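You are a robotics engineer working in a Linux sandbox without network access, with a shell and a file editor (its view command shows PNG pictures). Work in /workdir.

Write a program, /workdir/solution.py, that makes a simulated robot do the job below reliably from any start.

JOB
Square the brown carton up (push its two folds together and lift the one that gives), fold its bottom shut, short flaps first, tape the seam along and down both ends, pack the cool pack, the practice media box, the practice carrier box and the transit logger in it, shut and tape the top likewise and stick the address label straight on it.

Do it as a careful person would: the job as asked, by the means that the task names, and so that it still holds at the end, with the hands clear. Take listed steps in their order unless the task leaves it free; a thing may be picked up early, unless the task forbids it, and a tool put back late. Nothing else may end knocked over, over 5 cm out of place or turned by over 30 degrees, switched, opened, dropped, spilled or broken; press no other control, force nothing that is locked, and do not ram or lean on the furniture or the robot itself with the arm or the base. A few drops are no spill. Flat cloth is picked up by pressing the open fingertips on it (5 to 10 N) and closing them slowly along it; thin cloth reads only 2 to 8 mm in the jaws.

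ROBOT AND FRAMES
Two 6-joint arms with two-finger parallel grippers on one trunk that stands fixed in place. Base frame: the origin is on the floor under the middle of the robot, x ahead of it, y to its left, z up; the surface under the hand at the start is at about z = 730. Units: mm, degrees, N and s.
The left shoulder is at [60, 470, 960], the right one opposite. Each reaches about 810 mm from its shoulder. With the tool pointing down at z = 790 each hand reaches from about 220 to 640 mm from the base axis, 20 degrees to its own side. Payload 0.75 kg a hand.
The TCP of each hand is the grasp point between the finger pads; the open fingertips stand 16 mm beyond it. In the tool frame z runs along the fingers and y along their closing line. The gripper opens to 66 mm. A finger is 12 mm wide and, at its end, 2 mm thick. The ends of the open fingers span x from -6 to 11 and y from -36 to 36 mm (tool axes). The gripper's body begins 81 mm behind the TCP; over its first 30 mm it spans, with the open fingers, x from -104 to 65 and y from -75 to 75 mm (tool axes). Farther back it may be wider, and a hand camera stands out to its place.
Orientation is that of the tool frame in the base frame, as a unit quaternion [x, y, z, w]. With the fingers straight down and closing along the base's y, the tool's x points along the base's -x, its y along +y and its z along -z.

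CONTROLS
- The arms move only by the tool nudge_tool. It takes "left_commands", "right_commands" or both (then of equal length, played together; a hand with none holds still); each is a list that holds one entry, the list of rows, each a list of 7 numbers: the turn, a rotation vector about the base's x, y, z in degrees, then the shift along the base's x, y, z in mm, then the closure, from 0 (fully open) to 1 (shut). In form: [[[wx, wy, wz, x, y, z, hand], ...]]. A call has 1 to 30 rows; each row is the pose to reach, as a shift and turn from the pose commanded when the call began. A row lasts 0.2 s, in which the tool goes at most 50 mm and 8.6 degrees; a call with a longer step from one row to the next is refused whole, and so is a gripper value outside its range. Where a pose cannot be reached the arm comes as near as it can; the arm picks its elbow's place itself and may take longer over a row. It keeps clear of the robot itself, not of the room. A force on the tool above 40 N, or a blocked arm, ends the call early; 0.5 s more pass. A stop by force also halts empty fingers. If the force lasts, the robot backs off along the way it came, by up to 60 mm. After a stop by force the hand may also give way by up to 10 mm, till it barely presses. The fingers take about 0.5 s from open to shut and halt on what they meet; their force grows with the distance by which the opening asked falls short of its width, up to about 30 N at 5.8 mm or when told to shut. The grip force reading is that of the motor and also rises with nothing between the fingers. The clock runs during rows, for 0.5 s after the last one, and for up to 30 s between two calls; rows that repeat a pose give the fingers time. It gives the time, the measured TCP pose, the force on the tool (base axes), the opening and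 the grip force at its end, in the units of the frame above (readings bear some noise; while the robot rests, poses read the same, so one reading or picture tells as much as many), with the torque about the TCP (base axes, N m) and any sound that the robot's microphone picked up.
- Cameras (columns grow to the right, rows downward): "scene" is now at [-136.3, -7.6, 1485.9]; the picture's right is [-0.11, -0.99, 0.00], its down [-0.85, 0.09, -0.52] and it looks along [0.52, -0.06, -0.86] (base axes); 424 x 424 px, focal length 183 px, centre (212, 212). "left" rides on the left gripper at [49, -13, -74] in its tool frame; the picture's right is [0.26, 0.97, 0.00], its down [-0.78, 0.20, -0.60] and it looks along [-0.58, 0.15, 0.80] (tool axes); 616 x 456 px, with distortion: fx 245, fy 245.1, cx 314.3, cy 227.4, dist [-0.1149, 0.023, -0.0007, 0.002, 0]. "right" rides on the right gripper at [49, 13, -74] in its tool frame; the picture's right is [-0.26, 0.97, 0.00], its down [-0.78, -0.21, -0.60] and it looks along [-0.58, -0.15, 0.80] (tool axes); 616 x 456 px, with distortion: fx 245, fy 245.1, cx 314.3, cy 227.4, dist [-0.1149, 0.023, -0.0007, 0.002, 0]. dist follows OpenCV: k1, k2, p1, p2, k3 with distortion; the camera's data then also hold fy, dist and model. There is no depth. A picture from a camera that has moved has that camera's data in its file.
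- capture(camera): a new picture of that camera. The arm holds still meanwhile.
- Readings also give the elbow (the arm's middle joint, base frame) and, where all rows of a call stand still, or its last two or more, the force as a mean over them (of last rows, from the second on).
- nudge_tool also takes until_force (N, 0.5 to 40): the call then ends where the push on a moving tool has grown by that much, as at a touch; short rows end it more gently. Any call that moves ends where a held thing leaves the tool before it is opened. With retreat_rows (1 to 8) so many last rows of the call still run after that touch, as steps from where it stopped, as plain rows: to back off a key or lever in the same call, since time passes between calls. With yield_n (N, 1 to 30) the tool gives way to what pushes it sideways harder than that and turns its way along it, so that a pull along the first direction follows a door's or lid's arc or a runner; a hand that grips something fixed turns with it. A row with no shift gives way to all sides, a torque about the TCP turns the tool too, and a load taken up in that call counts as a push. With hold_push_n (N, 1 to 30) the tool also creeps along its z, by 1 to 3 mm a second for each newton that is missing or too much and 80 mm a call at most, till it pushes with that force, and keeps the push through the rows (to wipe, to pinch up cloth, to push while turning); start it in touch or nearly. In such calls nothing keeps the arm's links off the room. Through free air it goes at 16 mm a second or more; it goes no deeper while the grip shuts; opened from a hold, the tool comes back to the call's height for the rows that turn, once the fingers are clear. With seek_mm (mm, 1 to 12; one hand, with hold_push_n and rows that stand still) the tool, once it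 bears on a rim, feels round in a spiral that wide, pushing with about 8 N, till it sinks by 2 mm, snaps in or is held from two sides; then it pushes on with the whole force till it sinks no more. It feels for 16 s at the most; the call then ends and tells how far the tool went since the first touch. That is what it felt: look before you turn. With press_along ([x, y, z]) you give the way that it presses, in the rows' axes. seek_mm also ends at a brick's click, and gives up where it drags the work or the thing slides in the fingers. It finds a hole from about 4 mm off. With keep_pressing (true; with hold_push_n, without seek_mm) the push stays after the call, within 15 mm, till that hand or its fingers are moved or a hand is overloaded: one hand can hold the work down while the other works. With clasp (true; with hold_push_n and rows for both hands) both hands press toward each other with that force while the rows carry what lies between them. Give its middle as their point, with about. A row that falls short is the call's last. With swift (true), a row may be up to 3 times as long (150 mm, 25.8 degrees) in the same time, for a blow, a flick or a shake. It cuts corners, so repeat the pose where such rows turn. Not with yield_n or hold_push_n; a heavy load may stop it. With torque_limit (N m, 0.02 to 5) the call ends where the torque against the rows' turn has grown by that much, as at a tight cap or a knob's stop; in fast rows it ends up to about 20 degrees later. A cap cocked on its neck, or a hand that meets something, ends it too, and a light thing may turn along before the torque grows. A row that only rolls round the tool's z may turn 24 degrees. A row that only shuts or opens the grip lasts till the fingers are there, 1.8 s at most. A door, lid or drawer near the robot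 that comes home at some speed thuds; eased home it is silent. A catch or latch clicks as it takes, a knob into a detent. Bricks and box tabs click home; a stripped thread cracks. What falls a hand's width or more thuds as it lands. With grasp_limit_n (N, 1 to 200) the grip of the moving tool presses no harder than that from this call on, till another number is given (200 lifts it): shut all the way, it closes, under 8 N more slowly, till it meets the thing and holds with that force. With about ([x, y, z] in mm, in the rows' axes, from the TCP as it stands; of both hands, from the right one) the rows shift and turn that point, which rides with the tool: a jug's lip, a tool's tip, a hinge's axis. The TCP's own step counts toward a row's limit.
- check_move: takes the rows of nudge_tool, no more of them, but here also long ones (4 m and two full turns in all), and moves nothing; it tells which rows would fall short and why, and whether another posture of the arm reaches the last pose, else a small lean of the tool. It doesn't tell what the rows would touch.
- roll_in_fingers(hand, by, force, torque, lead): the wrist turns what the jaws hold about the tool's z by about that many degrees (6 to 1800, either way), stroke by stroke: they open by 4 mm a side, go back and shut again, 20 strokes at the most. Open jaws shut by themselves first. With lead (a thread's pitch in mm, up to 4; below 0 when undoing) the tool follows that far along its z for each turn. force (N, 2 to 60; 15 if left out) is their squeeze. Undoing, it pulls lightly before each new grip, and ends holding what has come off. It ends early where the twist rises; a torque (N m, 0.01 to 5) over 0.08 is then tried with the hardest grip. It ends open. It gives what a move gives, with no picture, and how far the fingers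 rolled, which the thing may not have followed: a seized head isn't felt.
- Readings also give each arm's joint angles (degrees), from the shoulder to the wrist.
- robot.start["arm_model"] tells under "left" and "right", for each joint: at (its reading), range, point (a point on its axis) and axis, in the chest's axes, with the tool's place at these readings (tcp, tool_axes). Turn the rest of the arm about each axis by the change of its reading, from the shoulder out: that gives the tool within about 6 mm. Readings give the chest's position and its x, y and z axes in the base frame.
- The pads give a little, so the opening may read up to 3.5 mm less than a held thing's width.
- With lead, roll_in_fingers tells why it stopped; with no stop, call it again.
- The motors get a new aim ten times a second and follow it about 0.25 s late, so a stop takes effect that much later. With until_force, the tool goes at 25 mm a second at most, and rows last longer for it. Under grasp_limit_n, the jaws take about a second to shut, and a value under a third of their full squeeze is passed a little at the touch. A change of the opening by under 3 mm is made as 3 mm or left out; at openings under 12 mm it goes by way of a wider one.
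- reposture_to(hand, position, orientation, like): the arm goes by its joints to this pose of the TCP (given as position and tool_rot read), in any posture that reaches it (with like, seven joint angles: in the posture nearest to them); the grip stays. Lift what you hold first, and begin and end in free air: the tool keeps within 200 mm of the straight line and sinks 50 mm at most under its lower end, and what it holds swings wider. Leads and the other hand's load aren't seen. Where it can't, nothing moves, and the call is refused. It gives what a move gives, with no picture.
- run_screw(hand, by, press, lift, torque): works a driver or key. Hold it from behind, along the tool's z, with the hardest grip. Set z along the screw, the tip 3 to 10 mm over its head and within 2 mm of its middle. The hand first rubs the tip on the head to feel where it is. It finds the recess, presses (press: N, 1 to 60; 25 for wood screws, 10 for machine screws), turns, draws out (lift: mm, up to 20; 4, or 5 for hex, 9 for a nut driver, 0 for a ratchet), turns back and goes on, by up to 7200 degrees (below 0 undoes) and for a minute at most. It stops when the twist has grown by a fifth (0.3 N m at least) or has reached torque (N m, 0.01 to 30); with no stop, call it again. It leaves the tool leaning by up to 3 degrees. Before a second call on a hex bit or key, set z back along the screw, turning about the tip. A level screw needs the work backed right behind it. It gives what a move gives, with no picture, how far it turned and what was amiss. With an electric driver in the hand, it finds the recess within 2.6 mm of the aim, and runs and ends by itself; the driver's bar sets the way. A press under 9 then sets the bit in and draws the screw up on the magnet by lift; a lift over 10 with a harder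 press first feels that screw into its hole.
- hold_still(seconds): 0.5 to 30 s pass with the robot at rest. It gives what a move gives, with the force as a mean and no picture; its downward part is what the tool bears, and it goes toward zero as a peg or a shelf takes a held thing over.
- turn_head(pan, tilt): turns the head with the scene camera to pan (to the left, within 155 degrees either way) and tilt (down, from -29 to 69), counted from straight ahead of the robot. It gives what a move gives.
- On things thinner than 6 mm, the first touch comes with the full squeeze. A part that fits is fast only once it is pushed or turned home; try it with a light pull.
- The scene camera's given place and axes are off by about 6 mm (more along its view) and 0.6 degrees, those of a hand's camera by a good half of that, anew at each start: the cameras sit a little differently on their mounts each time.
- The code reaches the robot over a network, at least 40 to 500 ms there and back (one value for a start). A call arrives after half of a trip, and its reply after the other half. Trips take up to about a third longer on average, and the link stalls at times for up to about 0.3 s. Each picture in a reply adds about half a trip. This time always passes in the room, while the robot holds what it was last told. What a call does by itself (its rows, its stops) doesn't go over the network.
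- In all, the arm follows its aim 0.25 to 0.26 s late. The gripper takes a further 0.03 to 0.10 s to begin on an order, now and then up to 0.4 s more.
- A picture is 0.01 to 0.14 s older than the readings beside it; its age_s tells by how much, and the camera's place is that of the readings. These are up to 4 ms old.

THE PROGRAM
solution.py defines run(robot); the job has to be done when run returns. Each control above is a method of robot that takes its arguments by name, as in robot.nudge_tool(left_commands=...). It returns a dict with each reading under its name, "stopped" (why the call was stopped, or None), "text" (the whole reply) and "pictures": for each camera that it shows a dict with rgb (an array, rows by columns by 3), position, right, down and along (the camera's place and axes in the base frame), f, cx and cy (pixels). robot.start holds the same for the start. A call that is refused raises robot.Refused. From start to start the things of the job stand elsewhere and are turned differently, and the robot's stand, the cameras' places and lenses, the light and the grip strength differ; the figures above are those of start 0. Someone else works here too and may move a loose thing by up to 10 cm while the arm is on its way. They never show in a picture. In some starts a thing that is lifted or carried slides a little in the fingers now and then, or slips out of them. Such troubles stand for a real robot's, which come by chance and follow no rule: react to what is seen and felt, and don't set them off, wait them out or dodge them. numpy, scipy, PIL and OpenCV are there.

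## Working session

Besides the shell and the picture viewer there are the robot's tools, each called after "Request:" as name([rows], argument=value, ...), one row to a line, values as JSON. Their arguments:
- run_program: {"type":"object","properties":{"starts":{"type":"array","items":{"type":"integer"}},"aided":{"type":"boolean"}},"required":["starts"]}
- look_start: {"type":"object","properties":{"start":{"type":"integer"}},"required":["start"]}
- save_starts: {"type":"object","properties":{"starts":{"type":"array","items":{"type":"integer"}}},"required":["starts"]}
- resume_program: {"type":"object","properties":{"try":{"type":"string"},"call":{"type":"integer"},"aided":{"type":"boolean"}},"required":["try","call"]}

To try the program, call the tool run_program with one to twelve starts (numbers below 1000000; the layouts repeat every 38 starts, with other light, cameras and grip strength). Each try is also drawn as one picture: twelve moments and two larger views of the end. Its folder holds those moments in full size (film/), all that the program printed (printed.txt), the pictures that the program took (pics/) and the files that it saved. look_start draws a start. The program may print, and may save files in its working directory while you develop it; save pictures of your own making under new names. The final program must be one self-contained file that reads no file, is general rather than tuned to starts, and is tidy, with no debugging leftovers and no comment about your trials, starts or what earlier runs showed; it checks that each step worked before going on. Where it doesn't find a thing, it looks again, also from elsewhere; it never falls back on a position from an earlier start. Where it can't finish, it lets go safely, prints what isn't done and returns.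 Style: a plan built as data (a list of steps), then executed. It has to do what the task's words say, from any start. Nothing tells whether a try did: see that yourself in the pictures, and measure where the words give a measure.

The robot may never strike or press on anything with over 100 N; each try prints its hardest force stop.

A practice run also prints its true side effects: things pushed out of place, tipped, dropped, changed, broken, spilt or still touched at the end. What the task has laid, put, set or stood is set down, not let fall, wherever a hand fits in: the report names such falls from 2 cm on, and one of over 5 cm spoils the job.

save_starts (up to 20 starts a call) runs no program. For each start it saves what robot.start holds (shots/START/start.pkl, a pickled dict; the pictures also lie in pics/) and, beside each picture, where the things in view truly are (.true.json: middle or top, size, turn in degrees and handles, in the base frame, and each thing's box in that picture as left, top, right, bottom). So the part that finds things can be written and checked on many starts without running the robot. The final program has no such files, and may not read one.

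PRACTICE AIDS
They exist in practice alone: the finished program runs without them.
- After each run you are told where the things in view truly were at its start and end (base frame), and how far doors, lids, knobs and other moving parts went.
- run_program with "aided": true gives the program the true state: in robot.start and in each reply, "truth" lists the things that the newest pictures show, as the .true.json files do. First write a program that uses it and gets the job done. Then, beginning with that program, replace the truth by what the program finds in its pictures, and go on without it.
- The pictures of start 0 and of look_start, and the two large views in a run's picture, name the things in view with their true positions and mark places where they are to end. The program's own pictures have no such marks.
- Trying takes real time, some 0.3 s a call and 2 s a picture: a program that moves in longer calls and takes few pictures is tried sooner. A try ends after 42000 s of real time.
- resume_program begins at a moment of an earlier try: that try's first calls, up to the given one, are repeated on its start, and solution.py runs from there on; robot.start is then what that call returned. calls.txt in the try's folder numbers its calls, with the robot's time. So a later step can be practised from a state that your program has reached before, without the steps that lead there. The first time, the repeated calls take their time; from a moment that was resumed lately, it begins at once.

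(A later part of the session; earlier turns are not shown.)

```bash
cd /workdir && cat src/h_tape.py src/i_label.py src/z_plan.py
```

```text
# ---------------------------------------------------------------- taping

TAPING_SPOT = Place(403, -120, 18)
GUN_GRIP, GUN_ROLLER, GUN_WEIGHT = vec(45, 0, 17), vec(234, -33, 29), vec(125, 10, 29)
GUN_HOLD = rot_y(-4) @ DOWN
GUN_ALOFT = vec(43, -18, 122, -104, 116, -10)
GUN_YAWS = 17, 19  # the arm gets to the first end with this at most, and to the last with that at least
WALL = HALF_LENGTH + 12  # where the roller's axis is when it touches an end wall
LANDING = -101  # where it comes down on the top
HEADINGS = (-100, -25, 60, 88, 108, 119), (3, -5, -15, -24, -32, -38)  # places along the seam, and how the gun leans there


def warmth(view):
    """For each pixel: 1 where it is reddish, like the tape, and -1 where it is bluish, like the gun."""
    r, g, b = channels(view)
    return np.clip((r - b) / (r + g + b + 0.05) / 0.15, -1, 1)


class HeldGun:
    """How the tape gun sits in the right hand, and the strokes that its roller makes on the carton."""

    def __init__(self, job):
        self.job, self.rig, self.arm = job, job.rig, job.rig.right
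        self.slip = self.hub_error = np.zeros(2)
        self.overhang = self.aside = self.steering = 0.0
        self.laid = LANDING

    def in_tool(self, points, slip):
        return (points - GUN_GRIP + X * self.overhang) @ rotation((0, *slip)).T @ GUN_HOLD

    def means(self, values, view, points, slips):
        placed = np.array([self.in_tool(points, slip) for slip in slips]) @ self.arm.now.R.T + self.arm.now.p
        return sample(values, view, placed).mean(1)

    def seen_overhang(self):
        """How far the gun has slid forward in the fingers, by where its handle seems to end."""
        view, = self.rig.look(self.arm)
        values, xs = warmth(view), np.arange(30, 150)
        along = [self.means(values, view, np.array([(x, y, 43) for y in (-2, 1, 4)]), [(0, 0)])[0] for x in xs]
        return max((xs[np.cumsum(along).argmin()] - 66) / 2.2, -5)

    def seen_slip(self):
        """How far the gun has turned in the fingers: by the hub in its roll and, where it shows, by its roller's black end."""
        view, = self.rig.look(self.arm)
        slips = np.mgrid[-24:22, -12:12:0.5].reshape(2, -1).T
        roll, hub = (self.means(warmth(view), view, np.vstack([disc(*GUN_HUB, radius)[0] for radius in radii]), slips)
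                     for radii in ((39, 43, 47), (25, 29, 33)))
        if (roll - hub).max() < 0.2 or not 15 < self.arm.gap < 28:
            raise Trouble("the tape gun has slipped")
        rough, level = slips[(roll - hub).argmax()], colours(view)[2]
        darkness = 1 - level / (cv2.morphologyEx(level, cv2.MORPH_CLOSE, np.ones((21, 1))) + 0.03)
        errors = self.hub_error + np.mgrid[-4:4.1:0.25, -5:5.1:0.5].reshape(2, -1).T
        scores = self.means(darkness, view, GUN_ROLLER + skin((-8, -9, 25), (8, 9, 25), 4), rough + errors)
        if scores.max() < 0.55:
            return rough + self.hub_error
        self.hub_error = 0.7 * self.hub_error + 0.3 * errors[scores.argmax()]
        return rough + errors[scores.argmax()]

    def measure(self, rolling=False):
        """A roller that bears on the card does not skid. The hand follows it till the gun is upright, and then steers it."""
        pitch, twist = self.seen_slip()
        self.slip = np.clip(pitch, min(self.slip[0], -1), max(self.slip[0], 2)) if rolling else pitch, twist
        self.steering = np.clip(self.roller((pitch, twist))[0] - self.aside - 2, -12, 3) if rolling else self.steering / 2

    def at(self, y, z, heading=None, force=(0, 0)):
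        """The roller at y along the seam and z above it, the gun's head turned from straight down toward y."""
        c, s = cos_sin(np.interp(y, *HEADINGS) if heading is None else heading)
        lid, righting = self.job.box.lid, rot_y(np.clip(self.slip[0], -1, 6) - self.slip[0])
        first, last = min(GUN_YAWS[0] - lid.yaw, 0), max(GUN_YAWS[1] - lid.yaw, 0)
        yaw = np.interp(y, (-115, -90, 85, 112), (first, self.steering, self.steering, last)) if heading is None else last
        R = rot_z(yaw) @ frame(-X, (0, s, -c)) @ righting @ GUN_HOLD
        return {self.arm: lid.pose((self.aside, y, z), R, self.in_tool(GUN_ROLLER, self.slip), (0, *force), SHUT)}

    def roller(self, slip=None):
        return self.job.box.lid.local(self.arm.now.p + self.arm.now.R @ self.in_tool(GUN_ROLLER, self.slip if slip is None else slip))

    def lay(self, *stations, **pace):
        """Move, and tell whether tape was heard to come off the roll."""
        before = self.rig.heard.count("rip")
        self.rig.move(*stations, **pace)
        return self.rig.heard.count("rip") > before

    def insist(self, stroke, *arguments):
        """Make a stroke, if need be again and a little to either side, till it lays tape."""
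        for attempt, self.aside in enumerate((self.aside, -4, 4)):
            with contextlib.suppress(Overload):
                if stroke(attempt, *arguments):
                    return
        raise Trouble("no tape comes off the gun")

    def up_the_end(self, attempt):
        self.rig.move(self.at(-WALL - 16, -50), speed=12, turn=3)
        self.rig.settle(self.arm, within=3, tries=2)
        self.rig.move(self.at(2 + 4 * attempt - WALL, -50, force=(8, 0)), speed=3)
        return self.lay(self.at(2 + 4 * attempt - WALL, -8, force=(8, 0)), speed=4)

    def land(self, y):
        self.rig.move(self.at(self.roller()[1], 27), speed=6, turn=3)
        self.rig.move(self.at(y, 25), speed=8, turn=3)
        self.measure()
        self.rig.move(self.at(y, 22), speed=5, turn=3)
        self.rig.settle(self.arm, tries=2)
        self.rig.move(self.at(y, 12, force=(0.5, -8)), speed=3)

    def roll(self, end):
        """Roll along the top for as long as tape comes. The pressure is reckoned anew from the height felt on the way."""
        start = self.roller()[1]
        for y in np.linspace(start, end, int(abs(end - start) / 22) + 2):
            self.measure(rolling=True)
            _, felt, z = self.roller()
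            if self.lay(self.at(y, np.clip(z, 6, 20), force=(1.5, -9)), speed=5, turn=2):
                self.laid = self.roller()[1]
            if self.roller()[1] < (felt + y) / 2 - 8:
                raise Trouble("the roller is caught")
            if self.roller()[1] > self.laid + 33:
                return False
        return True

    def along_the_top(self, attempt, end):
        if attempt:
            self.land(max(self.laid - 40, LANDING))
        return self.roll(end)

    def down_the_end(self, attempt):
        """Just below the corner the roller is drawn against the wall till the tape takes or the gun gives in the fingers."""
        if attempt:
            self.withdraw()
            self.land(70)
        self.roll(108)
        self.rig.move(self.at(118, 12, force=(1.5, -6)), self.at(WALL + 2, 9, -42, (1, -1)), speed=3, turn=2)
        self.measure()
        self.rig.move(self.at(WALL + 6, -14, -62), speed=4, turn=2)
        self.measure()
        y, z, height = WALL, -14, self.roller()[2]
        for push in np.arange(2.5, 9.6):
            z += np.clip(-10 - height, -8, 4)
            taken = self.lay(self.at(y - 2, z, -64, (-push, 0)), speed=3, turn=2)
            slip = self.seen_slip()
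            y, height = np.clip(self.roller()[1], WALL - 16, WALL), self.roller(slip)[2]
            if height > 2:
                return False
            if push > 4 and (taken or slip[1] < self.slip[1] - 5):
                break
        stroke = (self.at(y - 3, z - height - depth, -62, (-push - 0.5 - attempt / 2, -1)) for depth in (28, 56))
        return self.lay(*stroke, speed=4, turn=1.5) and self.roller(self.seen_slip())[2] < -42

    def withdraw(self):
        """Take the roller off the wall that it may be on, and up."""
        _, y, z = self.roller()
        if z < 10 and abs(y) > 100:
            y = np.sign(y) * (WALL + 10)
        self.rig.move(self.at(y, z), self.at(y, max(z, 32)), speed=6, turn=2)

    def cut(self):
        """Tip the blade against the tape and draw the gun away."""
        z = self.roller()[2]
        self.rig.move(self.at(WALL - 5, z, -34, (-7, 0)), speed=3, turn=2)
        self.rig.move(self.at(WALL + 16, z + 5), self.at(WALL + 16, 45), self.at(0, 70), self.at(-145, 60), speed=14, turn=3)


def gun_way(job, place, overhang=0.0):
    """Stations by which the gun leaves the table. It is tipped onto its head, for held level it would swivel in the fingers."""
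    arm, blocks = job.rig.right, job.obstacles()

    def tipped(angle, aside):
        c, s = cos_sin(angle)
        foot = place.toward(Place(255, place.y + aside, 0), angle / 72)
        return foot.pose(GUN_GRIP * (1, 1, c) + Z * 204 * s + overhang * vec(-c, 0, s), rot_y(angle) @ GUN_HOLD, grip=SHUT)

    def room(way):
        return min(block.gap(arm.surface(pose)) for pose in way[3:] for block in blocks)

    way = max(([tipped(angle, aside) for angle in range(8, 73, 8)] for aside in range(-30, 76, 15)), key=room)
    return [{arm: pose} for pose in (*way, way[-1].shifted((-105, 0, 86)), arm.pose(GUN_ALOFT, SHUT))]


def take_gun(job):
    rig, arm = job.rig, job.rig.right

    def hand(place, lift=0.0):
        return {arm: place.pose(GUN_GRIP + Z * lift, GUN_HOLD, grip=closure(38))}

    place = job.approach(GUN, *(lambda place, lift=lift: hand(place, lift) for lift in (98, 45, 5)), within=1.5)
    if arm.miss() > 6:
        raise Trouble("the fingers do not get down round the tape gun's handle")
    pose = arm.goal.shifted(Z * -5)
    rig.move({arm: pose._replace(force=Z * -3.5)}, speed=3, hold=1)  # the fingertips feel the table
    rig.move({arm: arm.goal.gripping(SHUT)}, hold=3)
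    del job.places[GUN]
    job.held[arm] = GUN, place, pose
    gun = job.gun = HeldGun(job)
    gun.measure()
    arm.carried = gun.in_tool(np.vstack([skin(*block, pitch=45) for block in GUN.bulk]), gun.slip)
    arm.load = (4.5, gun.in_tool(GUN_WEIGHT, gun.slip))
    *tipping, aloft = gun_way(job, place)
    rig.move(*tipping, speed=11, turn=3)
    rig.travel(aloft, [], speed=14, turn=4)
    return gun


def put_back(job, arm):
    thing, place, pose = job.held[arm]
    if thing is GUN:
        place = place.toward(job.gun_home, 25 / max(place.distance(job.gun_home), 25))
        pose = place.pose(GUN_GRIP - X * job.gun.overhang, GUN_HOLD, grip=pose.grip)
        aloft, low, *tipping = gun_way(job, place, job.gun.overhang)[::-1]
        job.travel(aloft, speed=16, turn=4)
        job.rig.travel(low, [], speed=16, turn=4)
        job.rig.move(*tipping, speed=11, turn=3)
    else:
        job.travel({arm: pose.shifted(Z * 65).gripping(SHUT)}, speed=16, turn=4)
    set_down(job, arm, pose)
    job.places[thing] = place


def bare_spots(box, views):
    """The spots along the seam and down both ends where the card shows no stronger colour than beside them."""
    spots = [(views, y, 0) for y in range(-102, 103, 12)]
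    spots += [([view], side * HALF_LENGTH, -depth) for view, side in zip(views[1:], (1, -1)) for depth in (12, 22, 32, 40)]

    def taped(view, y, z):
        on, beside = (np.median(sample(colours(view)[1], view, box.lid.world([[(side * x, y, z) for x in xs] for side in (1, -1)])))
                      for xs in ((8, 12, 16), (33, 38, 43)))
        return on > 1.2 * beside

    return [(y, z) for witnesses, y, z in spots if not any(taped(view, y, z) for view in witnesses)]


def tape_seam(job):
    """The left hand holds the flaps shut while the right one runs the gun up one end, along the seam and down the other."""
    rig, (left, right) = job.rig, job.rig.arms

    def astride(box, z, press=0.0):
        middle = FLAP / 2 * (cos_sin(box.near)[1] - cos_sin(box.far)[1]) * min(z / 50, 1)
        return {left: box.lid.tip((middle, 70, z), rot_z(-8) @ sideways(left, 28), -Z * press)}

    def on_far_flap(z, press=0.0):
        return {left: job.box.lid.tip((60, 92, z), rot_z(-42) @ sideways(left, 68), -Z * press, SHUT)}

    def run_the_gun():
        gun.overhang = gun.seen_overhang()
        if gun.overhang > 16:
            raise Trouble("the tape gun has slid in the fingers")
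        gun.measure()
        gun.insist(gun.up_the_end)
        rig.move(gun.at(-WALL - 3, 10, force=(3, 1)), gun.at(-WALL, 26), speed=5)
        gun.land(LANDING)
        gun.insist(gun.along_the_top, -62)
        gun.overhang += np.clip(gun.roller()[2] - 12, -10, 10)
        gun.insist(gun.along_the_top, -25)
        job.taped = True
        rig.move(astride(job.box, 45), speed=6)
        rig.move(on_far_flap(35), speed=15)
        rig.settle(left, tries=2)
        rig.move(on_far_flap(0, 12), speed=5)
        gun.insist(gun.along_the_top, 92)
        gun.insist(gun.down_the_end)
        gun.cut()

    slide_box(job, TAPING_SPOT, 20)
    job.park(right)
    box = job.approach(None, lambda box: astride(box, 95))
    rig.move(astride(box, 62), speed=20)
    rig.settle(left, tries=2)
    rig.move(astride(box, 0, 10), speed=6)
    job.box = box._replace(**dict.fromkeys(FLAPS, 90))
    job.see_box()
    gun = take_gun(job)
    job.travel(gun.at(-150, 70), speed=14, turn=3.5)
    try:
        run_the_gun()
    except Trouble:
        gun.withdraw()
        raise
    rig.move(on_far_flap(50), speed=8)
    put_back(job, right)
    views = inspect(job)
    if bare_spots(job.box, views):
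        raise Trouble("the tape has gaps")
    job.box = job.box._replace(**dict.fromkeys(FLAPS, 90))


# ---------------------------------------------------------------- the label

LABEL_SPOT = vec(-6, 0, 0)  # on the carton's top
PINCH = vec(-46, 22, 0)  # where the fingertips hold the label
HANG = vec(24, -40, 72)  # where they are, from there, when the drooping label's lowest corner touches down
LABEL_SWING = 3  # degrees by which it turns as it is laid down
FEEDER_TOP = 76


def pinching(label, heading, back=0.0, up=0.0, grip=SHUT, pitch=42):
    """The right hand at the label's corner, one finger above it and one below."""
    return label.tip(PINCH + Z * up - rot_z(heading) @ X * back, frame(rot_z(heading) @ rot_y(pitch) @ X, -X), grip=grip)


def hanging(label, heading, share, up=9.0):
    """The hand on its way to lay the label down, with so much of that way still to go."""
    return pinching(label, heading, 0, up).shifted(label.R @ (HANG * (share ** 2, share ** 2, share)))


def pressing(arm, label, x=110, z=70, force=0.0):
    return {arm: label.tip((x, 0, z), rot_z(-115) @ sideways(arm, 52), -Z * force, SHUT)}


def label_spot(box):
    return Place(*box.lid.world(LABEL_SPOT)[:2], box.yaw + 90, box.lid.z)


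def see_label(job):
    """How far the label's lengthwise and its crosswise lines are turned against the carton. They agree if it lies flat."""
    view, = job.rig.look(job.rig.left)
    x, y = np.meshgrid(np.arange(-68, 68, 0.5), np.arange(-85, 85, 0.5))
    top = job.box.lid.world(np.dstack([x, y, 0 * x]))
    paper = sample(evidence(view, "brown"), view, top) < -0.5
    if paper.sum() / 4 < 1500:
        raise Trouble("the address label is not on the carton")
    slope_y, slope_x = np.gradient(cv2.GaussianBlur(sample(channels(view)[2], view, top), (0, 0), 2))
    directions, weights = bearing(slope_y, slope_x) % 180, slope_x ** 2 + slope_y ** 2
    votes = np.histogram(directions, 180, (0, 180), weights=weights)[0]
    turns = np.arange(-40, 40)
    smooth = sum(np.roll(votes, by) * (6 - abs(by)) for by in range(-5, 6))
    return [turns[smooth[turns + square].argmax()] + 0.5 for square in (0, 90)]


def take_label(job):
    rig, arm = job.rig, job.rig.right

    def heading(place):
        def room(angle):
            points = arm.surface(pinching(raised(place, FEEDER_TOP), angle, 40))
            return min(STAND_PLATE.gap(points), 32)

        return max((-85, -95, -105, -115), key=room)

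    def hand(place, back, up, grip=closure(31), pitch=55):
        return {arm: pinching(raised(place, FEEDER_TOP), heading(place), back, up, grip, pitch)}

    place = job.approach(LABEL, lambda place: hand(place, -10, 115, OPEN, 62))
    rig.move(hand(place, 38, 45), hand(place, 38, 0), speed=14)
    rig.settle(arm)
    rig.move(hand(place, 0, 0), speed=5)
    rig.settle(arm)
    rig.move(hand(place, 0, 3, SHUT), hold=5)
    rig.move(hand(place, 0, 125, SHUT), speed=7)
    if fit(LABEL.model, place[:3], (3, 3, 3), rig.look("scene", arm), pull=40)[1] > LABEL.likeness:
        raise Trouble("the address label has stayed on its feeder")
    job.held[arm] = LABEL, place, heading(place)
    arm.carried = corners((0, -55, -80), (85, 25, 0)) @ place.R.T @ arm.goal.R + Z * FINGER


def return_label(job):
    """If the label is still in the hand, lay it back on its feeder."""
    rig, arm = job.rig, job.rig.right
    if arm in job.held and job.held[arm][0] is LABEL:
        _, place, heading = job.held.pop(arm)
        feeder = raised(place, FEEDER_TOP)
        way = [{arm: hanging(feeder, heading, share)} for share in np.linspace(1, 0, 9)]
        job.travel({arm: hanging(feeder, heading, 1, 45)}, speed=20, turn=4)
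        rig.move(*way, speed=5)
        arm.load, arm.carried = NO_LOAD
        rig.move(*({arm: pinching(feeder, heading, back, up, 0.75)} for back, up in ((0, 14), (45, 18), (45, 120))), speed=6)


def stick_label(job):
    """The right hand lays the label down; the left one holds it there while the right one lets go."""
    rig, (left, right) = job.rig, job.rig.arms

    def laying(share, up=9.0):
        return {right: hanging(aim, heading, share, up)}

    def leaving(back, up):
        return {right: pinching(aim, heading, back, up, 0.75)}

    if right not in job.held:
        take_label(job)
    heading = job.held[right][2]
    for _ in range(3):
        spot = label_spot(job.see_box())
        aim = spot._replace(yaw=spot.yaw - LABEL_SWING)
        job.travel({**laying(1, 45), **pressing(left, spot)}, speed=20, turn=4)
        if label_spot(job.box.fitted(rig.look("scene"))[0]).distance(spot) < 14:
            break
        job.park(left, right)
    rig.move(laying(1, 22), speed=8)
    rig.settle(right)
    rig.move(*map(laying, np.linspace(1, 0, 9)), speed=4)
    for _ in range(2):
        lengthwise, crosswise = see_label(job)
        if abs(lengthwise) < 1.5 + abs(lengthwise - crosswise) / 8:
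            break
        aim = aim._replace(yaw=aim.yaw - lengthwise)
        rig.move(laying(0.1), laying(0), speed=4, turn=2)
    rig.move(pressing(left, spot, 25, 25), speed=15)
    rig.move(pressing(left, spot, 25, -2, 9), speed=5, hold=3)
    del job.held[right]
    job.box = job.box._replace(brown=0.7)
    right.load, right.carried = NO_LOAD
    rig.move(leaving(0, 14), hold=2)
    rig.move(leaving(45, 18), speed=4)
    rig.move({**leaving(60, 90), **pressing(left, spot)}, speed=12)
    job.park(right)
    see_label(job)


def smooth_label(job):
    """Press the label on all over."""
    rig, (left, right) = job.rig, job.rig.arms

    def hand(box, x, z, force=0.0):
        return {right: label_spot(box).tip((x, 4, z), rot_z(-90) @ sideways(right, 20), -Z * force, closure(44))}

    box = job.approach(None, lambda box: {**pressing(left, label_spot(box)), **hand(box, -90, 50)})
    for x in (42, 14, -14, -42):
        rig.move(hand(box, x, 15), speed=20)
        rig.move(hand(box, x, -2, 8), speed=7, hold=2)
        rig.move(hand(box, x, 18), speed=10)
    rig.move(hand(box, -90, 50), speed=15)
    job.see_box()
    if abs(np.mean(see_label(job))) > 8:
        raise Trouble("the address label sits askew")


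# ---------------------------------------------------------------- the plan

def stand_back(job):
    job.park(*job.rig.arms)


Step = namedtuple("Step", "name action arguments tries", defaults=((), 3))
PLAN = [
    Step("calibrate and find the things", survey),
    Step("open the flat carton", open_up, tries=5),
    Step("square it up", square_up),
    Step("stand it bottom up", stand_up),
    Step("fold the short bottom flaps", fold_short_flaps),
    Step("fold the far bottom flap", fold_far_flap),
    Step("fold the near bottom flap", fold_near_flap),
    Step("tape the bottom", tape_seam, tries=5),
    Step("turn the carton over", turn_over),
    Step("spread the top flaps", spread_flaps),
    Step("pack the cool pack", pack, (COOL_PACK, 50, 7, 0, -14)),
    Step("pack the practice media box", pack, (MEDIA_BOX, -55, 7, 25, 15)),
    Step("pack the practice carrier box", pack, (CARRIER_BOX, 50, 7 + COOL_PACK.height, 0, -14)),
    Step("pack the transit logger", pack, (LOGGER, -52, 7 + MEDIA_BOX.height, 25, 12)),
    Step("fold the short top flaps", fold_short_flaps),
    Step("fold the far top flap", fold_far_flap),
    Step("fold the near top flap", fold_near_flap),
    Step("tape the top", tape_seam, tries=5),
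    Step("stick the address label on", stick_label),
    Step("smooth the label down", smooth_label, tries=2),
    Step("take the hands clear", stand_back),
]


def let_go(job):
    """Put down what the hands hold and take them clear of the work."""
    rig = job.rig
    for arm, (thing, place, pose) in list(job.held.items()):
        if not len(arm.carried) or thing is not LABEL and arm.gap < 8:
            x, y, _ = ZERO if thing is LABEL else arm.now.p - pose.p
            job.places[thing] = place._replace(x=place.x + x, y=place.y + y)
            arm.load, arm.carried = NO_LOAD
            del job.held[arm]
    grips = {arm: SHUT if arm in job.held else min(arm.goal.grip, closure(arm.gap + 12)) for arm in rig.arms}
    rig.move({arm: arm.now.gripping(grips[arm]) for arm in rig.arms}, speed=8)
    rig.move({arm: arm.goal.shifted(Z * 8 - arm.goal.R[:, 2] * 25) for arm in rig.arms}, speed=8)
    rig.move({arm: arm.goal.shifted(Z * np.clip(1000 - arm.goal.p[2], 0, 90) + Y * 25 * arm.side) for arm in rig.arms}, speed=15)
    for arm, (thing, *_) in list(job.held.items()):
        if thing is not LABEL:
            put_back(job, arm)
    job.park(*rig.arms)


def take_stock(job):
    """See what has become of the carton."""
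    if job.box:
        job.box = job.box.fitted(job.rig.look("scene", *job.rig.arms), shear=4)[0]
        if not job.box.pitch and not job.held:
            inspect(job)


def succeeds(name, action, *arguments):
    try:
        action(*arguments)
    except Exception as trouble:  # whatever has gone wrong, the hands have to let go
        print(f"{name}: {trouble}")
        return False
    return True


def perform(job, step):
    for job.attempt in range(step.tries):
        if succeeds(step.name, step.action, job, *step.arguments):
            return True
        if succeeds("letting go", let_go, job) or succeeds("letting go", let_go, job):
            succeeds("looking again", take_stock, job)
    return False


def run(robot):
    job = Job(robot)
    for index, step in enumerate(PLAN):
        if not perform(job, step):
            succeeds("putting the label back", return_label, job)
            succeeds("standing back", stand_back, job)
            print("Not done:", "; ".join(step.name for step in PLAN[index:]))
            return
    print("Done.")
```

Request:
run_program(starts=[1,3,7,8,9,11,13,14,16,17,18,19], aided=true)

```text
start 1: the program crashed; ended at 537 s after 333 calls; force stops 0; side effects: none; picture: runs/103_start1/film.png
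truly, at the start (base frame, mm): brown carton middle [344.0, 5.0, 732.0], turned -74.0 degrees; cool pack middle [331.0, 243.0, 742.0], turned 36.0 degrees; brown carton inside top [301.0, -8.0, 808.0], turned -74.0 degrees; practice media box middle [375.0, 427.0, 749.0], turned 167.0 degrees; practice carrier box middle [465.0, 217.0, 743.0], turned 173.0 degrees; transit logger middle [586.0, 330.0, 739.0], turned -126.0 degrees; address label middle [384.0, -530.0, 806.0], turned -83.0 degrees; brown carton front bottom flap middle [259.0, -20.0, 732.0], turned to 0.0 degrees (shut 90.0, open 0.0); brown carton left bottom flap middle [253.0, 15.0, 738.0], turned to 0.0 degrees (shut 90.0, open 0.0); brown carton back bottom flap middle [301.0, -164.0, 741.0], turned to 0.0 degrees (shut 90.0, open 0.0); brown carton left wall middle [334.0, 39.0, 738.0], turned to 2.0 degrees (shut 90.0, open 0.0); brown carton back wall middle [386.0, -139.0, 741.0], turned to 178.0 degrees (shut 90.0, open 0.0); brown carton front top flap middle [429.0, 30.0, 732.0], turned to 0.0 degrees (shut 90.0, open 0.0); brown carton left top flap middle [416.0, 63.0, 738.0], turned to 0.0 degrees (shut 90.0, open 0.0); brown carton back top flap middle [472.0, -114.0, 741.0], turned to 0.0 degrees (shut 90.0, open 0.0); blue tape gun middle [426.0, -329.0, 759.0], turned 20.0 degrees
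truly, at the end (base frame, mm): brown carton middle [340.0, -140.0, 856.0], turned -70.0 degrees; cool pack middle [471.0, 294.0, 742.0], turned -44.0 degrees; brown carton inside top [412.0, -114.0, 901.0], turned -70.0 degrees; practice media box middle [375.0, 427.0, 749.0], turned 167.0 degrees; practice carrier box middle [529.0, 445.0, 743.0], turned -179.0 degrees; transit logger middle [586.0, 330.0, 739.0], turned -126.0 degrees; address label middle [384.0, -530.0, 806.0], turned -83.0 degrees; brown carton right wall middle [450.0, -219.0, 856.0], turned to 89.7 degrees (shut 90.0, open 0.0); brown carton left wall middle [374.0, -9.0, 856.0], turned to 89.7 degrees (shut 90.0, open 0.0); brown carton right bottom flap middle [437.0, -183.0, 903.0], turned to 90.0 degrees (shut 90.0, open 0.0); brown carton left bottom flap middle [387.0, -45.0, 903.0], turned to 90.0 degrees (shut 90.0, open 0.0); blue tape gun middle [433.0, -325.0, 759.0], turned 19.0 degrees; brown carton back bottom flap middle [449.0, -101.0, 907.0], turned to 90.3 degrees (shut 90.0, open 0.0); brown carton front bottom flap middle [376.0, -127.0, 907.0], turned to 90.2 degrees (shut 90.0, open 0.0); brown carton right top flap middle [450.0, -219.0, 772.0], turned to -0.0 degrees (shut 90.0, open 0.0); brown carton left top flap middle [374.0, -9.0, 772.0], turned to 0.0 degrees (shut 90.0, open 0.0)
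truly, parts that move: brown carton front bottom flap turns from 90 (shut) to 0 (open) degrees: 0 at the start, 0 to 90.3 on the way, 90.2 at the end; brown carton left bottom flap turns from 90 (shut) to 0 (open) degrees: 0 at the start, 0 to 108.7 on the way, 90 at the end; brown carton back bottom flap turns from 90 (shut) to 0 (open) degrees: 0 at the start, 0 to 90.3 on the way, 90.3 at the end; brown carton left wall turns from 90 (shut) to 0 (open) degrees: 2 at the start, 2 to 135 on the way, 89.7 at the end; brown carton back wall turns from 90 (shut) to 0 (open) degrees: 178 at the start, 45 to 178 on the way, 90.3 at the end; brown carton front top flap turns from 90 (shut) to 0 (open) degrees: 0 at the start, -2 to 3 on the way, -0.1 at the end; brown carton left top flap turns from 90 (shut) to 0 (open) degrees: 0 at the start, 0 to 0 on the way, 0 at the end; brown carton back top flap turns from 90 (shut) to 0 (open) degrees: 0 at the start, -1.8 to 6.5 on the way, 2 at the end
Traceback (most recent call last):
  File "solution.py", line 2144, in run
    pickle.dump((step.name,SPY.n,SPY.yaw,SPY.shift,[flat({k:v for k,v in vars(h).items() if k!='rig'}) for h in holders()]),open(f'ck{i}.pkl','wb'))
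    ~~~~~~~~~~~^^^^^^^^^^^^^^^^^^^^^^^^^^^^^^^^^^^^^^^^^^^^^^^^^^^^^^^^^^^^^^^^^^^^^^^^^^^^^^^^^^^^^^^^^^^^^^^^^^^^^^^^^^^^^^^^^^^^^^^^^^^^^^^^^^^^^
_pickle.PicklingError: Can't pickle <class '<run_path>.HeldGun'>: import of module '<run_path>' failed

start 3: the program crashed; ended at 489 s after 318 calls; force stops 0; side effects: none; picture: runs/103_start3/film.png
truly, at the start (base frame, mm): brown carton middle [420.0, -15.0, 732.0], turned -90.0 degrees; cool pack middle [367.0, 174.0, 742.0], turned 162.0 degrees; brown carton inside top [375.0, -15.0, 808.0], turned -90.0 degrees; practice media box middle [363.0, 392.0, 749.0], turned -106.0 degrees; practice carrier box middle [549.0, 256.0, 743.0], turned -108.0 degrees; transit logger middle [432.0, 276.0, 739.0], turned 107.0 degrees; address label middle [375.0, -535.0, 806.0], turned -90.0 degrees; brown carton back bottom flap middle [331.0, -165.0, 741.0], turned to 0.0 degrees (shut 90.0, open 0.0); brown carton back wall middle [420.0, -165.0, 741.0], turned to 178.0 degrees (shut 90.0, open 0.0); brown carton front bottom flap middle [331.0, -15.0, 732.0], turned to 0.0 degrees (shut 90.0, open 0.0); brown carton left bottom flap middle [335.0, 20.0, 738.0], turned to 0.0 degrees (shut 90.0, open 0.0); brown carton left wall middle [420.0, 20.0, 738.0], turned to 2.0 degrees (shut 90.0, open 0.0); brown carton back top flap middle [509.0, -165.0, 741.0], turned to 0.0 degrees (shut 90.0, open 0.0); brown carton front top flap middle [509.0, -15.0, 732.0], turned to 0.0 degrees (shut 90.0, open 0.0); brown carton left top flap middle [505.0, 20.0, 738.0], turned to 0.0 degrees (shut 90.0, open 0.0); blue tape gun middle [444.0, -391.0, 759.0], turned 10.0 degrees
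truly, at the end (base frame, mm): brown carton middle [331.0, -138.0, 856.0], turned -71.0 degrees; cool pack middle [504.0, 399.0, 742.0], turned -179.0 degrees; brown carton inside top [404.0, -114.0, 901.0], turned -71.0 degrees; practice media box middle [363.0, 392.0, 749.0], turned -106.0 degrees; practice carrier box middle [549.0, 256.0, 743.0], turned -108.0 degrees; transit logger middle [432.0, 276.0, 739.0], turned 107.0 degrees; address label middle [375.0, -535.0, 806.0], turned -90.0 degrees; brown carton right bottom flap middle [429.0, -185.0, 903.0], turned to 90.0 degrees (shut 90.0, open 0.0); brown carton left wall middle [369.0, -10.0, 856.0], turned to 88.5 degrees (shut 90.0, open 0.0); brown carton right wall middle [441.0, -222.0, 856.0], turned to 88.5 degrees (shut 90.0, open 0.0); brown carton left bottom flap middle [380.0, -46.0, 903.0], turned to 90.0 degrees (shut 90.0, open 0.0); brown carton back bottom flap middle [442.0, -105.0, 907.0], turned to 90.3 degrees (shut 90.0, open 0.0); brown carton front bottom flap middle [368.0, -126.0, 907.0], turned to 90.2 degrees (shut 90.0, open 0.0); brown carton left top flap middle [369.0, -10.0, 772.0], turned to 0.0 degrees (shut 90.0, open 0.0); brown carton right top flap middle [440.0, -222.0, 772.0], turned to 0.1 degrees (shut 90.0, open 0.0); blue tape gun middle [444.0, -392.0, 759.0], turned 10.0 degrees
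truly, parts that move: brown carton back bottom flap turns from 90 (shut) to 0 (open) degrees: 0 at the start, 0 to 90.3 on the way, 90.3 at the end; brown carton back wall turns from 90 (shut) to 0 (open) degrees: 178 at the start, 45 to 178 on the way, 91.5 at the end; brown carton front bottom flap turns from 90 (shut) to 0 (open) degrees: 0 at the start, 0 to 90.3 on the way, 90.2 at the end; brown carton left bottom flap turns from 90 (shut) to 0 (open) degrees: 0 at the start, 0 to 108.6 on the way, 90 at the end; brown carton left wall turns from 90 (shut) to 0 (open) degrees: 2 at the start, 2 to 135 on the way, 88.5 at the end; brown carton back top flap turns from 90 (shut) to 0 (open) degrees: 0 at the start, -1.1 to 2.3 on the way, 1.5 at the end; brown carton front top flap turns from 90 (shut) to 0 (open) degrees: 0 at the start, -1.3 to 3.3 on the way, -0.1 at the end; brown carton left top flap turns from 90 (shut) to 0 (open) degrees: 0 at the start, 0 to 0 on the way, 0 at the end
Traceback (most recent call last):
  File "solution.py", line 2144, in run
    pickle.dump((step.name,SPY.n,SPY.yaw,SPY.shift,[flat({k:v for k,v in vars(h).items() if k!='rig'}) for h in holders()]),open(f'ck{i}.pkl','wb'))
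    ~~~~~~~~~~~^^^^^^^^^^^^^^^^^^^^^^^^^^^^^^^^^^^^^^^^^^^^^^^^^^^^^^^^^^^^^^^^^^^^^^^^^^^^^^^^^^^^^^^^^^^^^^^^^^^^^^^^^^^^^^^^^^^^^^^^^^^^^^^^^^^^^
_pickle.PicklingError: Can't pickle <class '<run_path>.HeldGun'>: import of module '<run_path>' failed

start 7: the program crashed; ended at 603 s after 362 calls; force stops 0; side effects: none; picture: runs/103_start7/film.png
truly, at the start (base frame, mm): brown carton middle [372.0, -43.0, 732.0], turned -71.0 degrees; cool pack middle [378.0, 202.0, 742.0], turned -176.0 degrees; brown carton inside top [330.0, -57.0, 808.0], turned -71.0 degrees; practice media box middle [381.0, 320.0, 749.0], turned 180.0 degrees; practice carrier box middle [560.0, 77.0, 743.0], turned 175.0 degrees; transit logger middle [506.0, 422.0, 739.0], turned -51.0 degrees; address label middle [382.0, -541.0, 806.0], turned -91.0 degrees; brown carton back bottom flap middle [335.0, -213.0, 741.0], turned to 0.0 degrees (shut 90.0, open 0.0); brown carton front bottom flap middle [288.0, -71.0, 732.0], turned to 0.0 degrees (shut 90.0, open 0.0); brown carton back wall middle [420.0, -185.0, 741.0], turned to 178.0 degrees (shut 90.0, open 0.0); brown carton left bottom flap middle [280.0, -36.0, 738.0], turned to 0.0 degrees (shut 90.0, open 0.0); brown carton left wall middle [361.0, -9.0, 738.0], turned to 2.0 degrees (shut 90.0, open 0.0); brown carton back top flap middle [504.0, -156.0, 741.0], turned to 0.0 degrees (shut 90.0, open 0.0); brown carton front top flap middle [456.0, -14.0, 732.0], turned to 0.0 degrees (shut 90.0, open 0.0); brown carton left top flap middle [441.0, 18.0, 738.0], turned to 0.0 degrees (shut 90.0, open 0.0); blue tape gun middle [460.0, -375.0, 759.0], turned 2.0 degrees
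truly, at the end (base frame, mm): brown carton middle [336.0, -140.0, 856.0], turned -71.0 degrees; cool pack middle [448.0, 259.0, 742.0], turned -46.0 degrees; brown carton inside top [408.0, -115.0, 901.0], turned -71.0 degrees; practice media box middle [392.0, 362.0, 749.0], turned 133.0 degrees; practice carrier box middle [568.0, 337.0, 743.0], turned -134.0 degrees; transit logger middle [506.0, 422.0, 739.0], turned -51.0 degrees; address label middle [382.0, -541.0, 806.0], turned -91.0 degrees; brown carton left wall middle [372.0, -9.0, 856.0], turned to 89.7 degrees (shut 90.0, open 0.0); brown carton left bottom flap middle [384.0, -45.0, 903.0], turned to 90.0 degrees (shut 90.0, open 0.0); brown carton right wall middle [445.0, -221.0, 856.0], turned to 89.7 degrees (shut 90.0, open 0.0); brown carton right bottom flap middle [433.0, -184.0, 903.0], turned to 90.0 degrees (shut 90.0, open 0.0); brown carton front bottom flap middle [372.0, -127.0, 907.0], turned to 90.2 degrees (shut 90.0, open 0.0); brown carton back bottom flap middle [445.0, -103.0, 907.0], turned to 90.3 degrees (shut 90.0, open 0.0); brown carton left top flap middle [372.0, -9.0, 772.0], turned to 0.1 degrees (shut 90.0, open 0.0); brown carton right top flap middle [445.0, -221.0, 772.0], turned to 0.0 degrees (shut 90.0, open 0.0); blue tape gun middle [463.0, -378.0, 759.0], turned 4.0 degrees
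truly, parts that move: brown carton back bottom flap turns from 90 (shut) to 0 (open) degrees: 0 at the start, 0 to 90.3 on the way, 90.3 at the end; brown carton front bottom flap turns from 90 (shut) to 0 (open) degrees: 0 at the start, 0 to 90.3 on the way, 90.2 at the end; brown carton back wall turns from 90 (shut) to 0 (open) degrees: 178 at the start, 45 to 178 on the way, 90.3 at the end; brown carton left bottom flap turns from 90 (shut) to 0 (open) degrees: 0 at the start, 0 to 108.5 on the way, 90 at the end; brown carton left wall turns from 90 (shut) to 0 (open) degrees: 2 at the start, 2 to 135 on the way, 89.7 at the end; brown carton back top flap turns from 90 (shut) to 0 (open) degrees: 0 at the start, -1 to 4.3 on the way, 1.6 at the end; brown carton front top flap turns from 90 (shut) to 0 (open) degrees: 0 at the start, -1.6 to 2.7 on the way, 0.5 at the end; brown carton left top flap turns from 90 (shut) to 0 (open) degrees: 0 at the start, 0 to 0.1 on the way, 0.1 at the end
Traceback (most recent call last):
  File "solution.py", line 2144, in run
    pickle.dump((step.name,SPY.n,SPY.yaw,SPY.shift,[flat({k:v for k,v in vars(h).items() if k!='rig'}) for h in holders()]),open(f'ck{i}.pkl','wb'))
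    ~~~~~~~~~~~^^^^^^^^^^^^^^^^^^^^^^^^^^^^^^^^^^^^^^^^^^^^^^^^^^^^^^^^^^^^^^^^^^^^^^^^^^^^^^^^^^^^^^^^^^^^^^^^^^^^^^^^^^^^^^^^^^^^^^^^^^^^^^^^^^^^^
_pickle.PicklingError: Can't pickle <class '<run_path>.HeldGun'>: import of module '<run_path>' failed

start 8: the program crashed; ended at 544 s after 334 calls; force stops 0; side effects: none; picture: runs/103_start8/film.png
truly, at the start (base frame, mm): brown carton middle [291.0, 33.0, 732.0], turned -81.0 degrees; cool pack middle [427.0, 391.0, 742.0], turned 11.0 degrees; brown carton inside top [247.0, 26.0, 808.0], turned -81.0 degrees; practice media box middle [261.0, 434.0, 749.0], turned 133.0 degrees; practice carrier box middle [345.0, 239.0, 743.0], turned 42.0 degrees; transit logger middle [484.0, 134.0, 739.0], turned -47.0 degrees; address label middle [268.0, -507.0, 806.0], turned -110.0 degrees; brown carton back wall middle [315.0, -115.0, 741.0], turned to 178.0 degrees (shut 90.0, open 0.0); brown carton back top flap middle [403.0, -101.0, 741.0], turned to 0.0 degrees (shut 90.0, open 0.0); brown carton front top flap middle [379.0, 47.0, 732.0], turned to 0.0 degrees (shut 90.0, open 0.0); brown carton left wall middle [286.0, 67.0, 738.0], turned to 2.0 degrees (shut 90.0, open 0.0); brown carton left top flap middle [369.0, 81.0, 738.0], turned to 0.0 degrees (shut 90.0, open 0.0); brown carton back bottom flap middle [228.0, -129.0, 741.0], turned to 0.0 degrees (shut 90.0, open 0.0); brown carton front bottom flap middle [204.0, 18.0, 732.0], turned to 0.0 degrees (shut 90.0, open 0.0); brown carton left bottom flap middle [202.0, 54.0, 738.0], turned to 0.0 degrees (shut 90.0, open 0.0); blue tape gun middle [436.0, -337.0, 759.0], turned 1.0 degrees
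truly, at the end (base frame, mm): brown carton middle [335.0, -141.0, 856.0], turned -70.0 degrees; cool pack middle [427.0, 391.0, 742.0], turned 11.0 degrees; brown carton inside top [407.0, -115.0, 901.0], turned -70.0 degrees; practice media box middle [261.0, 434.0, 749.0], turned 133.0 degrees; practice carrier box middle [565.0, 424.0, 743.0], turned 90.0 degrees; transit logger middle [548.0, 273.0, 739.0], turned -93.0 degrees; address label middle [268.0, -507.0, 806.0], turned -110.0 degrees; brown carton left wall middle [369.0, -10.0, 856.0], turned to 89.7 degrees (shut 90.0, open 0.0); brown carton left bottom flap middle [382.0, -46.0, 903.0], turned to 90.0 degrees (shut 90.0, open 0.0); brown carton right wall middle [446.0, -220.0, 856.0], turned to 89.7 degrees (shut 90.0, open 0.0); brown carton right bottom flap middle [432.0, -184.0, 903.0], turned to 90.0 degrees (shut 90.0, open 0.0); blue tape gun middle [435.0, -337.0, 759.0], turned 1.0 degrees; brown carton back bottom flap middle [444.0, -102.0, 907.0], turned to 90.3 degrees (shut 90.0, open 0.0); brown carton front bottom flap middle [371.0, -128.0, 907.0], turned to 90.2 degrees (shut 90.0, open 0.0); brown carton left top flap middle [369.0, -10.0, 772.0], turned to 0.0 degrees (shut 90.0, open 0.0); brown carton right top flap middle [445.0, -220.0, 772.0], turned to -0.0 degrees (shut 90.0, open 0.0)
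truly, parts that move: brown carton back wall turns from 90 (shut) to 0 (open) degrees: 178 at the start, 45 to 178 on the way, 90.3 at the end; brown carton back top flap turns from 90 (shut) to 0 (open) degrees: 0 at the start, 0 to 4.5 on the way, 2 at the end; brown carton front top flap turns from 90 (shut) to 0 (open) degrees: 0 at the start, -2.4 to 1.1 on the way, -0.3 at the end; brown carton left wall turns from 90 (shut) to 0 (open) degrees: 2 at the start, 2 to 135 on the way, 89.7 at the end; brown carton left top flap turns from 90 (shut) to 0 (open) degrees: 0 at the start, 0 to 0 on the way, 0 at the end; brown carton back bottom flap turns from 90 (shut) to 0 (open) degrees: 0 at the start, 0 to 90.3 on the way, 90.3 at the end; brown carton front bottom flap turns from 90 (shut) to 0 (open) degrees: 0 at the start, 0 to 90.3 on the way, 90.2 at the end; brown carton left bottom flap turns from 90 (shut) to 0 (open) degrees: 0 at the start, 0 to 108.6 on the way, 90 at the end
Traceback (most recent call last):
  File "solution.py", line 2144, in run
    pickle.dump((step.name,SPY.n,SPY.yaw,SPY.shift,[flat({k:v for k,v in vars(h).items() if k!='rig'}) for h in holders()]),open(f'ck{i}.pkl','wb'))
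    ~~~~~~~~~~~^^^^^^^^^^^^^^^^^^^^^^^^^^^^^^^^^^^^^^^^^^^^^^^^^^^^^^^^^^^^^^^^^^^^^^^^^^^^^^^^^^^^^^^^^^^^^^^^^^^^^^^^^^^^^^^^^^^^^^^^^^^^^^^^^^^^^
_pickle.PicklingError: Can't pickle <class '<run_path>.HeldGun'>: import of module '<run_path>' failed

start 9: the program crashed; ended at 581 s after 342 calls; force stops 0; side effects: none; picture: runs/103_start9/film.png
truly, at the start (base frame, mm): brown carton middle [435.0, -31.0, 732.0], turned -120.0 degrees; cool pack middle [320.0, 210.0, 742.0], turned -83.0 degrees; brown carton inside top [396.0, -8.0, 808.0], turned -120.0 degrees; practice media box middle [487.0, 405.0, 749.0], turned -81.0 degrees; practice carrier box middle [431.0, 213.0, 743.0], turned -57.0 degrees; transit logger middle [633.0, 275.0, 739.0], turned -65.0 degrees; address label middle [419.0, -577.0, 806.0], turned -114.0 degrees; brown carton back bottom flap middle [283.0, -116.0, 741.0], turned to 0.0 degrees (shut 90.0, open 0.0); brown carton back wall middle [360.0, -160.0, 741.0], turned to 178.0 degrees (shut 90.0, open 0.0); brown carton back top flap middle [437.0, -205.0, 741.0], turned to 0.0 degrees (shut 90.0, open 0.0); brown carton front bottom flap middle [358.0, 14.0, 732.0], turned to 0.0 degrees (shut 90.0, open 0.0); brown carton left bottom flap middle [379.0, 42.0, 738.0], turned to 0.0 degrees (shut 90.0, open 0.0); brown carton left wall middle [453.0, 0.0, 738.0], turned to 2.0 degrees (shut 90.0, open 0.0); brown carton front top flap middle [512.0, -75.0, 732.0], turned to 0.0 degrees (shut 90.0, open 0.0); brown carton left top flap middle [526.0, -43.0, 738.0], turned to 0.0 degrees (shut 90.0, open 0.0); blue tape gun middle [473.0, -366.0, 759.0], turned 24.0 degrees
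truly, at the end (base frame, mm): brown carton middle [325.0, -141.0, 856.0], turned -73.0 degrees; cool pack middle [484.0, 276.0, 742.0], turned 1.0 degrees; brown carton inside top [399.0, -120.0, 901.0], turned -73.0 degrees; practice media box middle [487.0, 405.0, 749.0], turned -81.0 degrees; practice carrier box middle [348.0, 379.0, 743.0], turned 0.0 degrees; transit logger middle [633.0, 275.0, 739.0], turned -65.0 degrees; address label middle [419.0, -577.0, 806.0], turned -114.0 degrees; brown carton right bottom flap middle [420.0, -191.0, 903.0], turned to 90.0 degrees (shut 90.0, open 0.0); brown carton right wall middle [431.0, -227.0, 856.0], turned to 89.5 degrees (shut 90.0, open 0.0); brown carton left bottom flap middle [378.0, -49.0, 903.0], turned to 90.0 degrees (shut 90.0, open 0.0); brown carton left wall middle [367.0, -13.0, 856.0], turned to 89.5 degrees (shut 90.0, open 0.0); brown carton back bottom flap middle [436.0, -109.0, 907.0], turned to 90.3 degrees (shut 90.0, open 0.0); brown carton front bottom flap middle [362.0, -131.0, 907.0], turned to 90.2 degrees (shut 90.0, open 0.0); brown carton right top flap middle [431.0, -227.0, 772.0], turned to -0.0 degrees (shut 90.0, open 0.0); blue tape gun middle [474.0, -377.0, 759.0], turned 22.0 degrees; brown carton left top flap middle [367.0, -13.0, 772.0], turned to 0.0 degrees (shut 90.0, open 0.0)
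truly, parts that move: brown carton back bottom flap turns from 90 (shut) to 0 (open) degrees: 0 at the start, -0.3 to 90.3 on the way, 90.3 at the end; brown carton back wall turns from 90 (shut) to 0 (open) degrees: 178 at the start, 45 to 178 on the way, 90.5 at the end; brown carton back top flap turns from 90 (shut) to 0 (open) degrees: 0 at the start, -1.7 to 5.8 on the way, 2 at the end; brown carton front bottom flap turns from 90 (shut) to 0 (open) degrees: 0 at the start, 0 to 90.3 on the way, 90.2 at the end; brown carton left bottom flap turns from 90 (shut) to 0 (open) degrees: 0 at the start, 0 to 108.3 on the way, 90 at the end; brown carton left wall turns from 90 (shut) to 0 (open) degrees: 2 at the start, 2 to 135 on the way, 89.5 at the end; brown carton front top flap turns from 90 (shut) to 0 (open) degrees: 0 at the start, -1.9 to 2.8 on the way, -0.7 at the end; brown carton left top flap turns from 90 (shut) to 0 (open) degrees: 0 at the start, 0 to 0 on the way, 0 at the end
Traceback (most recent call last):
  File "solution.py", line 2144, in run
    pickle.dump((step.name,SPY.n,SPY.yaw,SPY.shift,[flat({k:v for k,v in vars(h).items() if k!='rig'}) for h in holders()]),open(f'ck{i}.pkl','wb'))
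    ~~~~~~~~~~~^^^^^^^^^^^^^^^^^^^^^^^^^^^^^^^^^^^^^^^^^^^^^^^^^^^^^^^^^^^^^^^^^^^^^^^^^^^^^^^^^^^^^^^^^^^^^^^^^^^^^^^^^^^^^^^^^^^^^^^^^^^^^^^^^^^^^
_pickle.PicklingError: Can't pickle <class '<run_path>.HeldGun'>: import of module '<run_path>' failed

start 11: the program crashed; ended at 575 s after 368 calls; force stops 0; side effects: none; picture: runs/103_start11/film.png
truly, at the start (base frame, mm): brown carton middle [478.0, 42.0, 732.0], turned -100.0 degrees; cool pack middle [552.0, 251.0, 742.0], turned -129.0 degrees; brown carton inside top [434.0, 50.0, 808.0], turned -100.0 degrees; practice media box middle [282.0, 371.0, 749.0], turned 99.0 degrees; practice carrier box middle [327.0, 278.0, 743.0], turned -9.0 degrees; transit logger middle [401.0, 369.0, 739.0], turned -120.0 degrees; address label middle [375.0, -485.0, 806.0], turned -90.0 degrees; brown carton back bottom flap middle [364.0, -90.0, 741.0], turned to 0.0 degrees (shut 90.0, open 0.0); brown carton back wall middle [452.0, -106.0, 741.0], turned to 178.0 degrees (shut 90.0, open 0.0); brown carton front bottom flap middle [391.0, 57.0, 732.0], turned to 0.0 degrees (shut 90.0, open 0.0); brown carton left bottom flap middle [401.0, 91.0, 738.0], turned to 0.0 degrees (shut 90.0, open 0.0); brown carton back top flap middle [539.0, -121.0, 741.0], turned to 0.0 degrees (shut 90.0, open 0.0); brown carton left wall middle [484.0, 76.0, 738.0], turned to 2.0 degrees (shut 90.0, open 0.0); brown carton front top flap middle [565.0, 26.0, 732.0], turned to 0.0 degrees (shut 90.0, open 0.0); brown carton left top flap middle [568.0, 61.0, 738.0], turned to 0.0 degrees (shut 90.0, open 0.0); blue tape gun middle [444.0, -341.0, 759.0], turned 10.0 degrees
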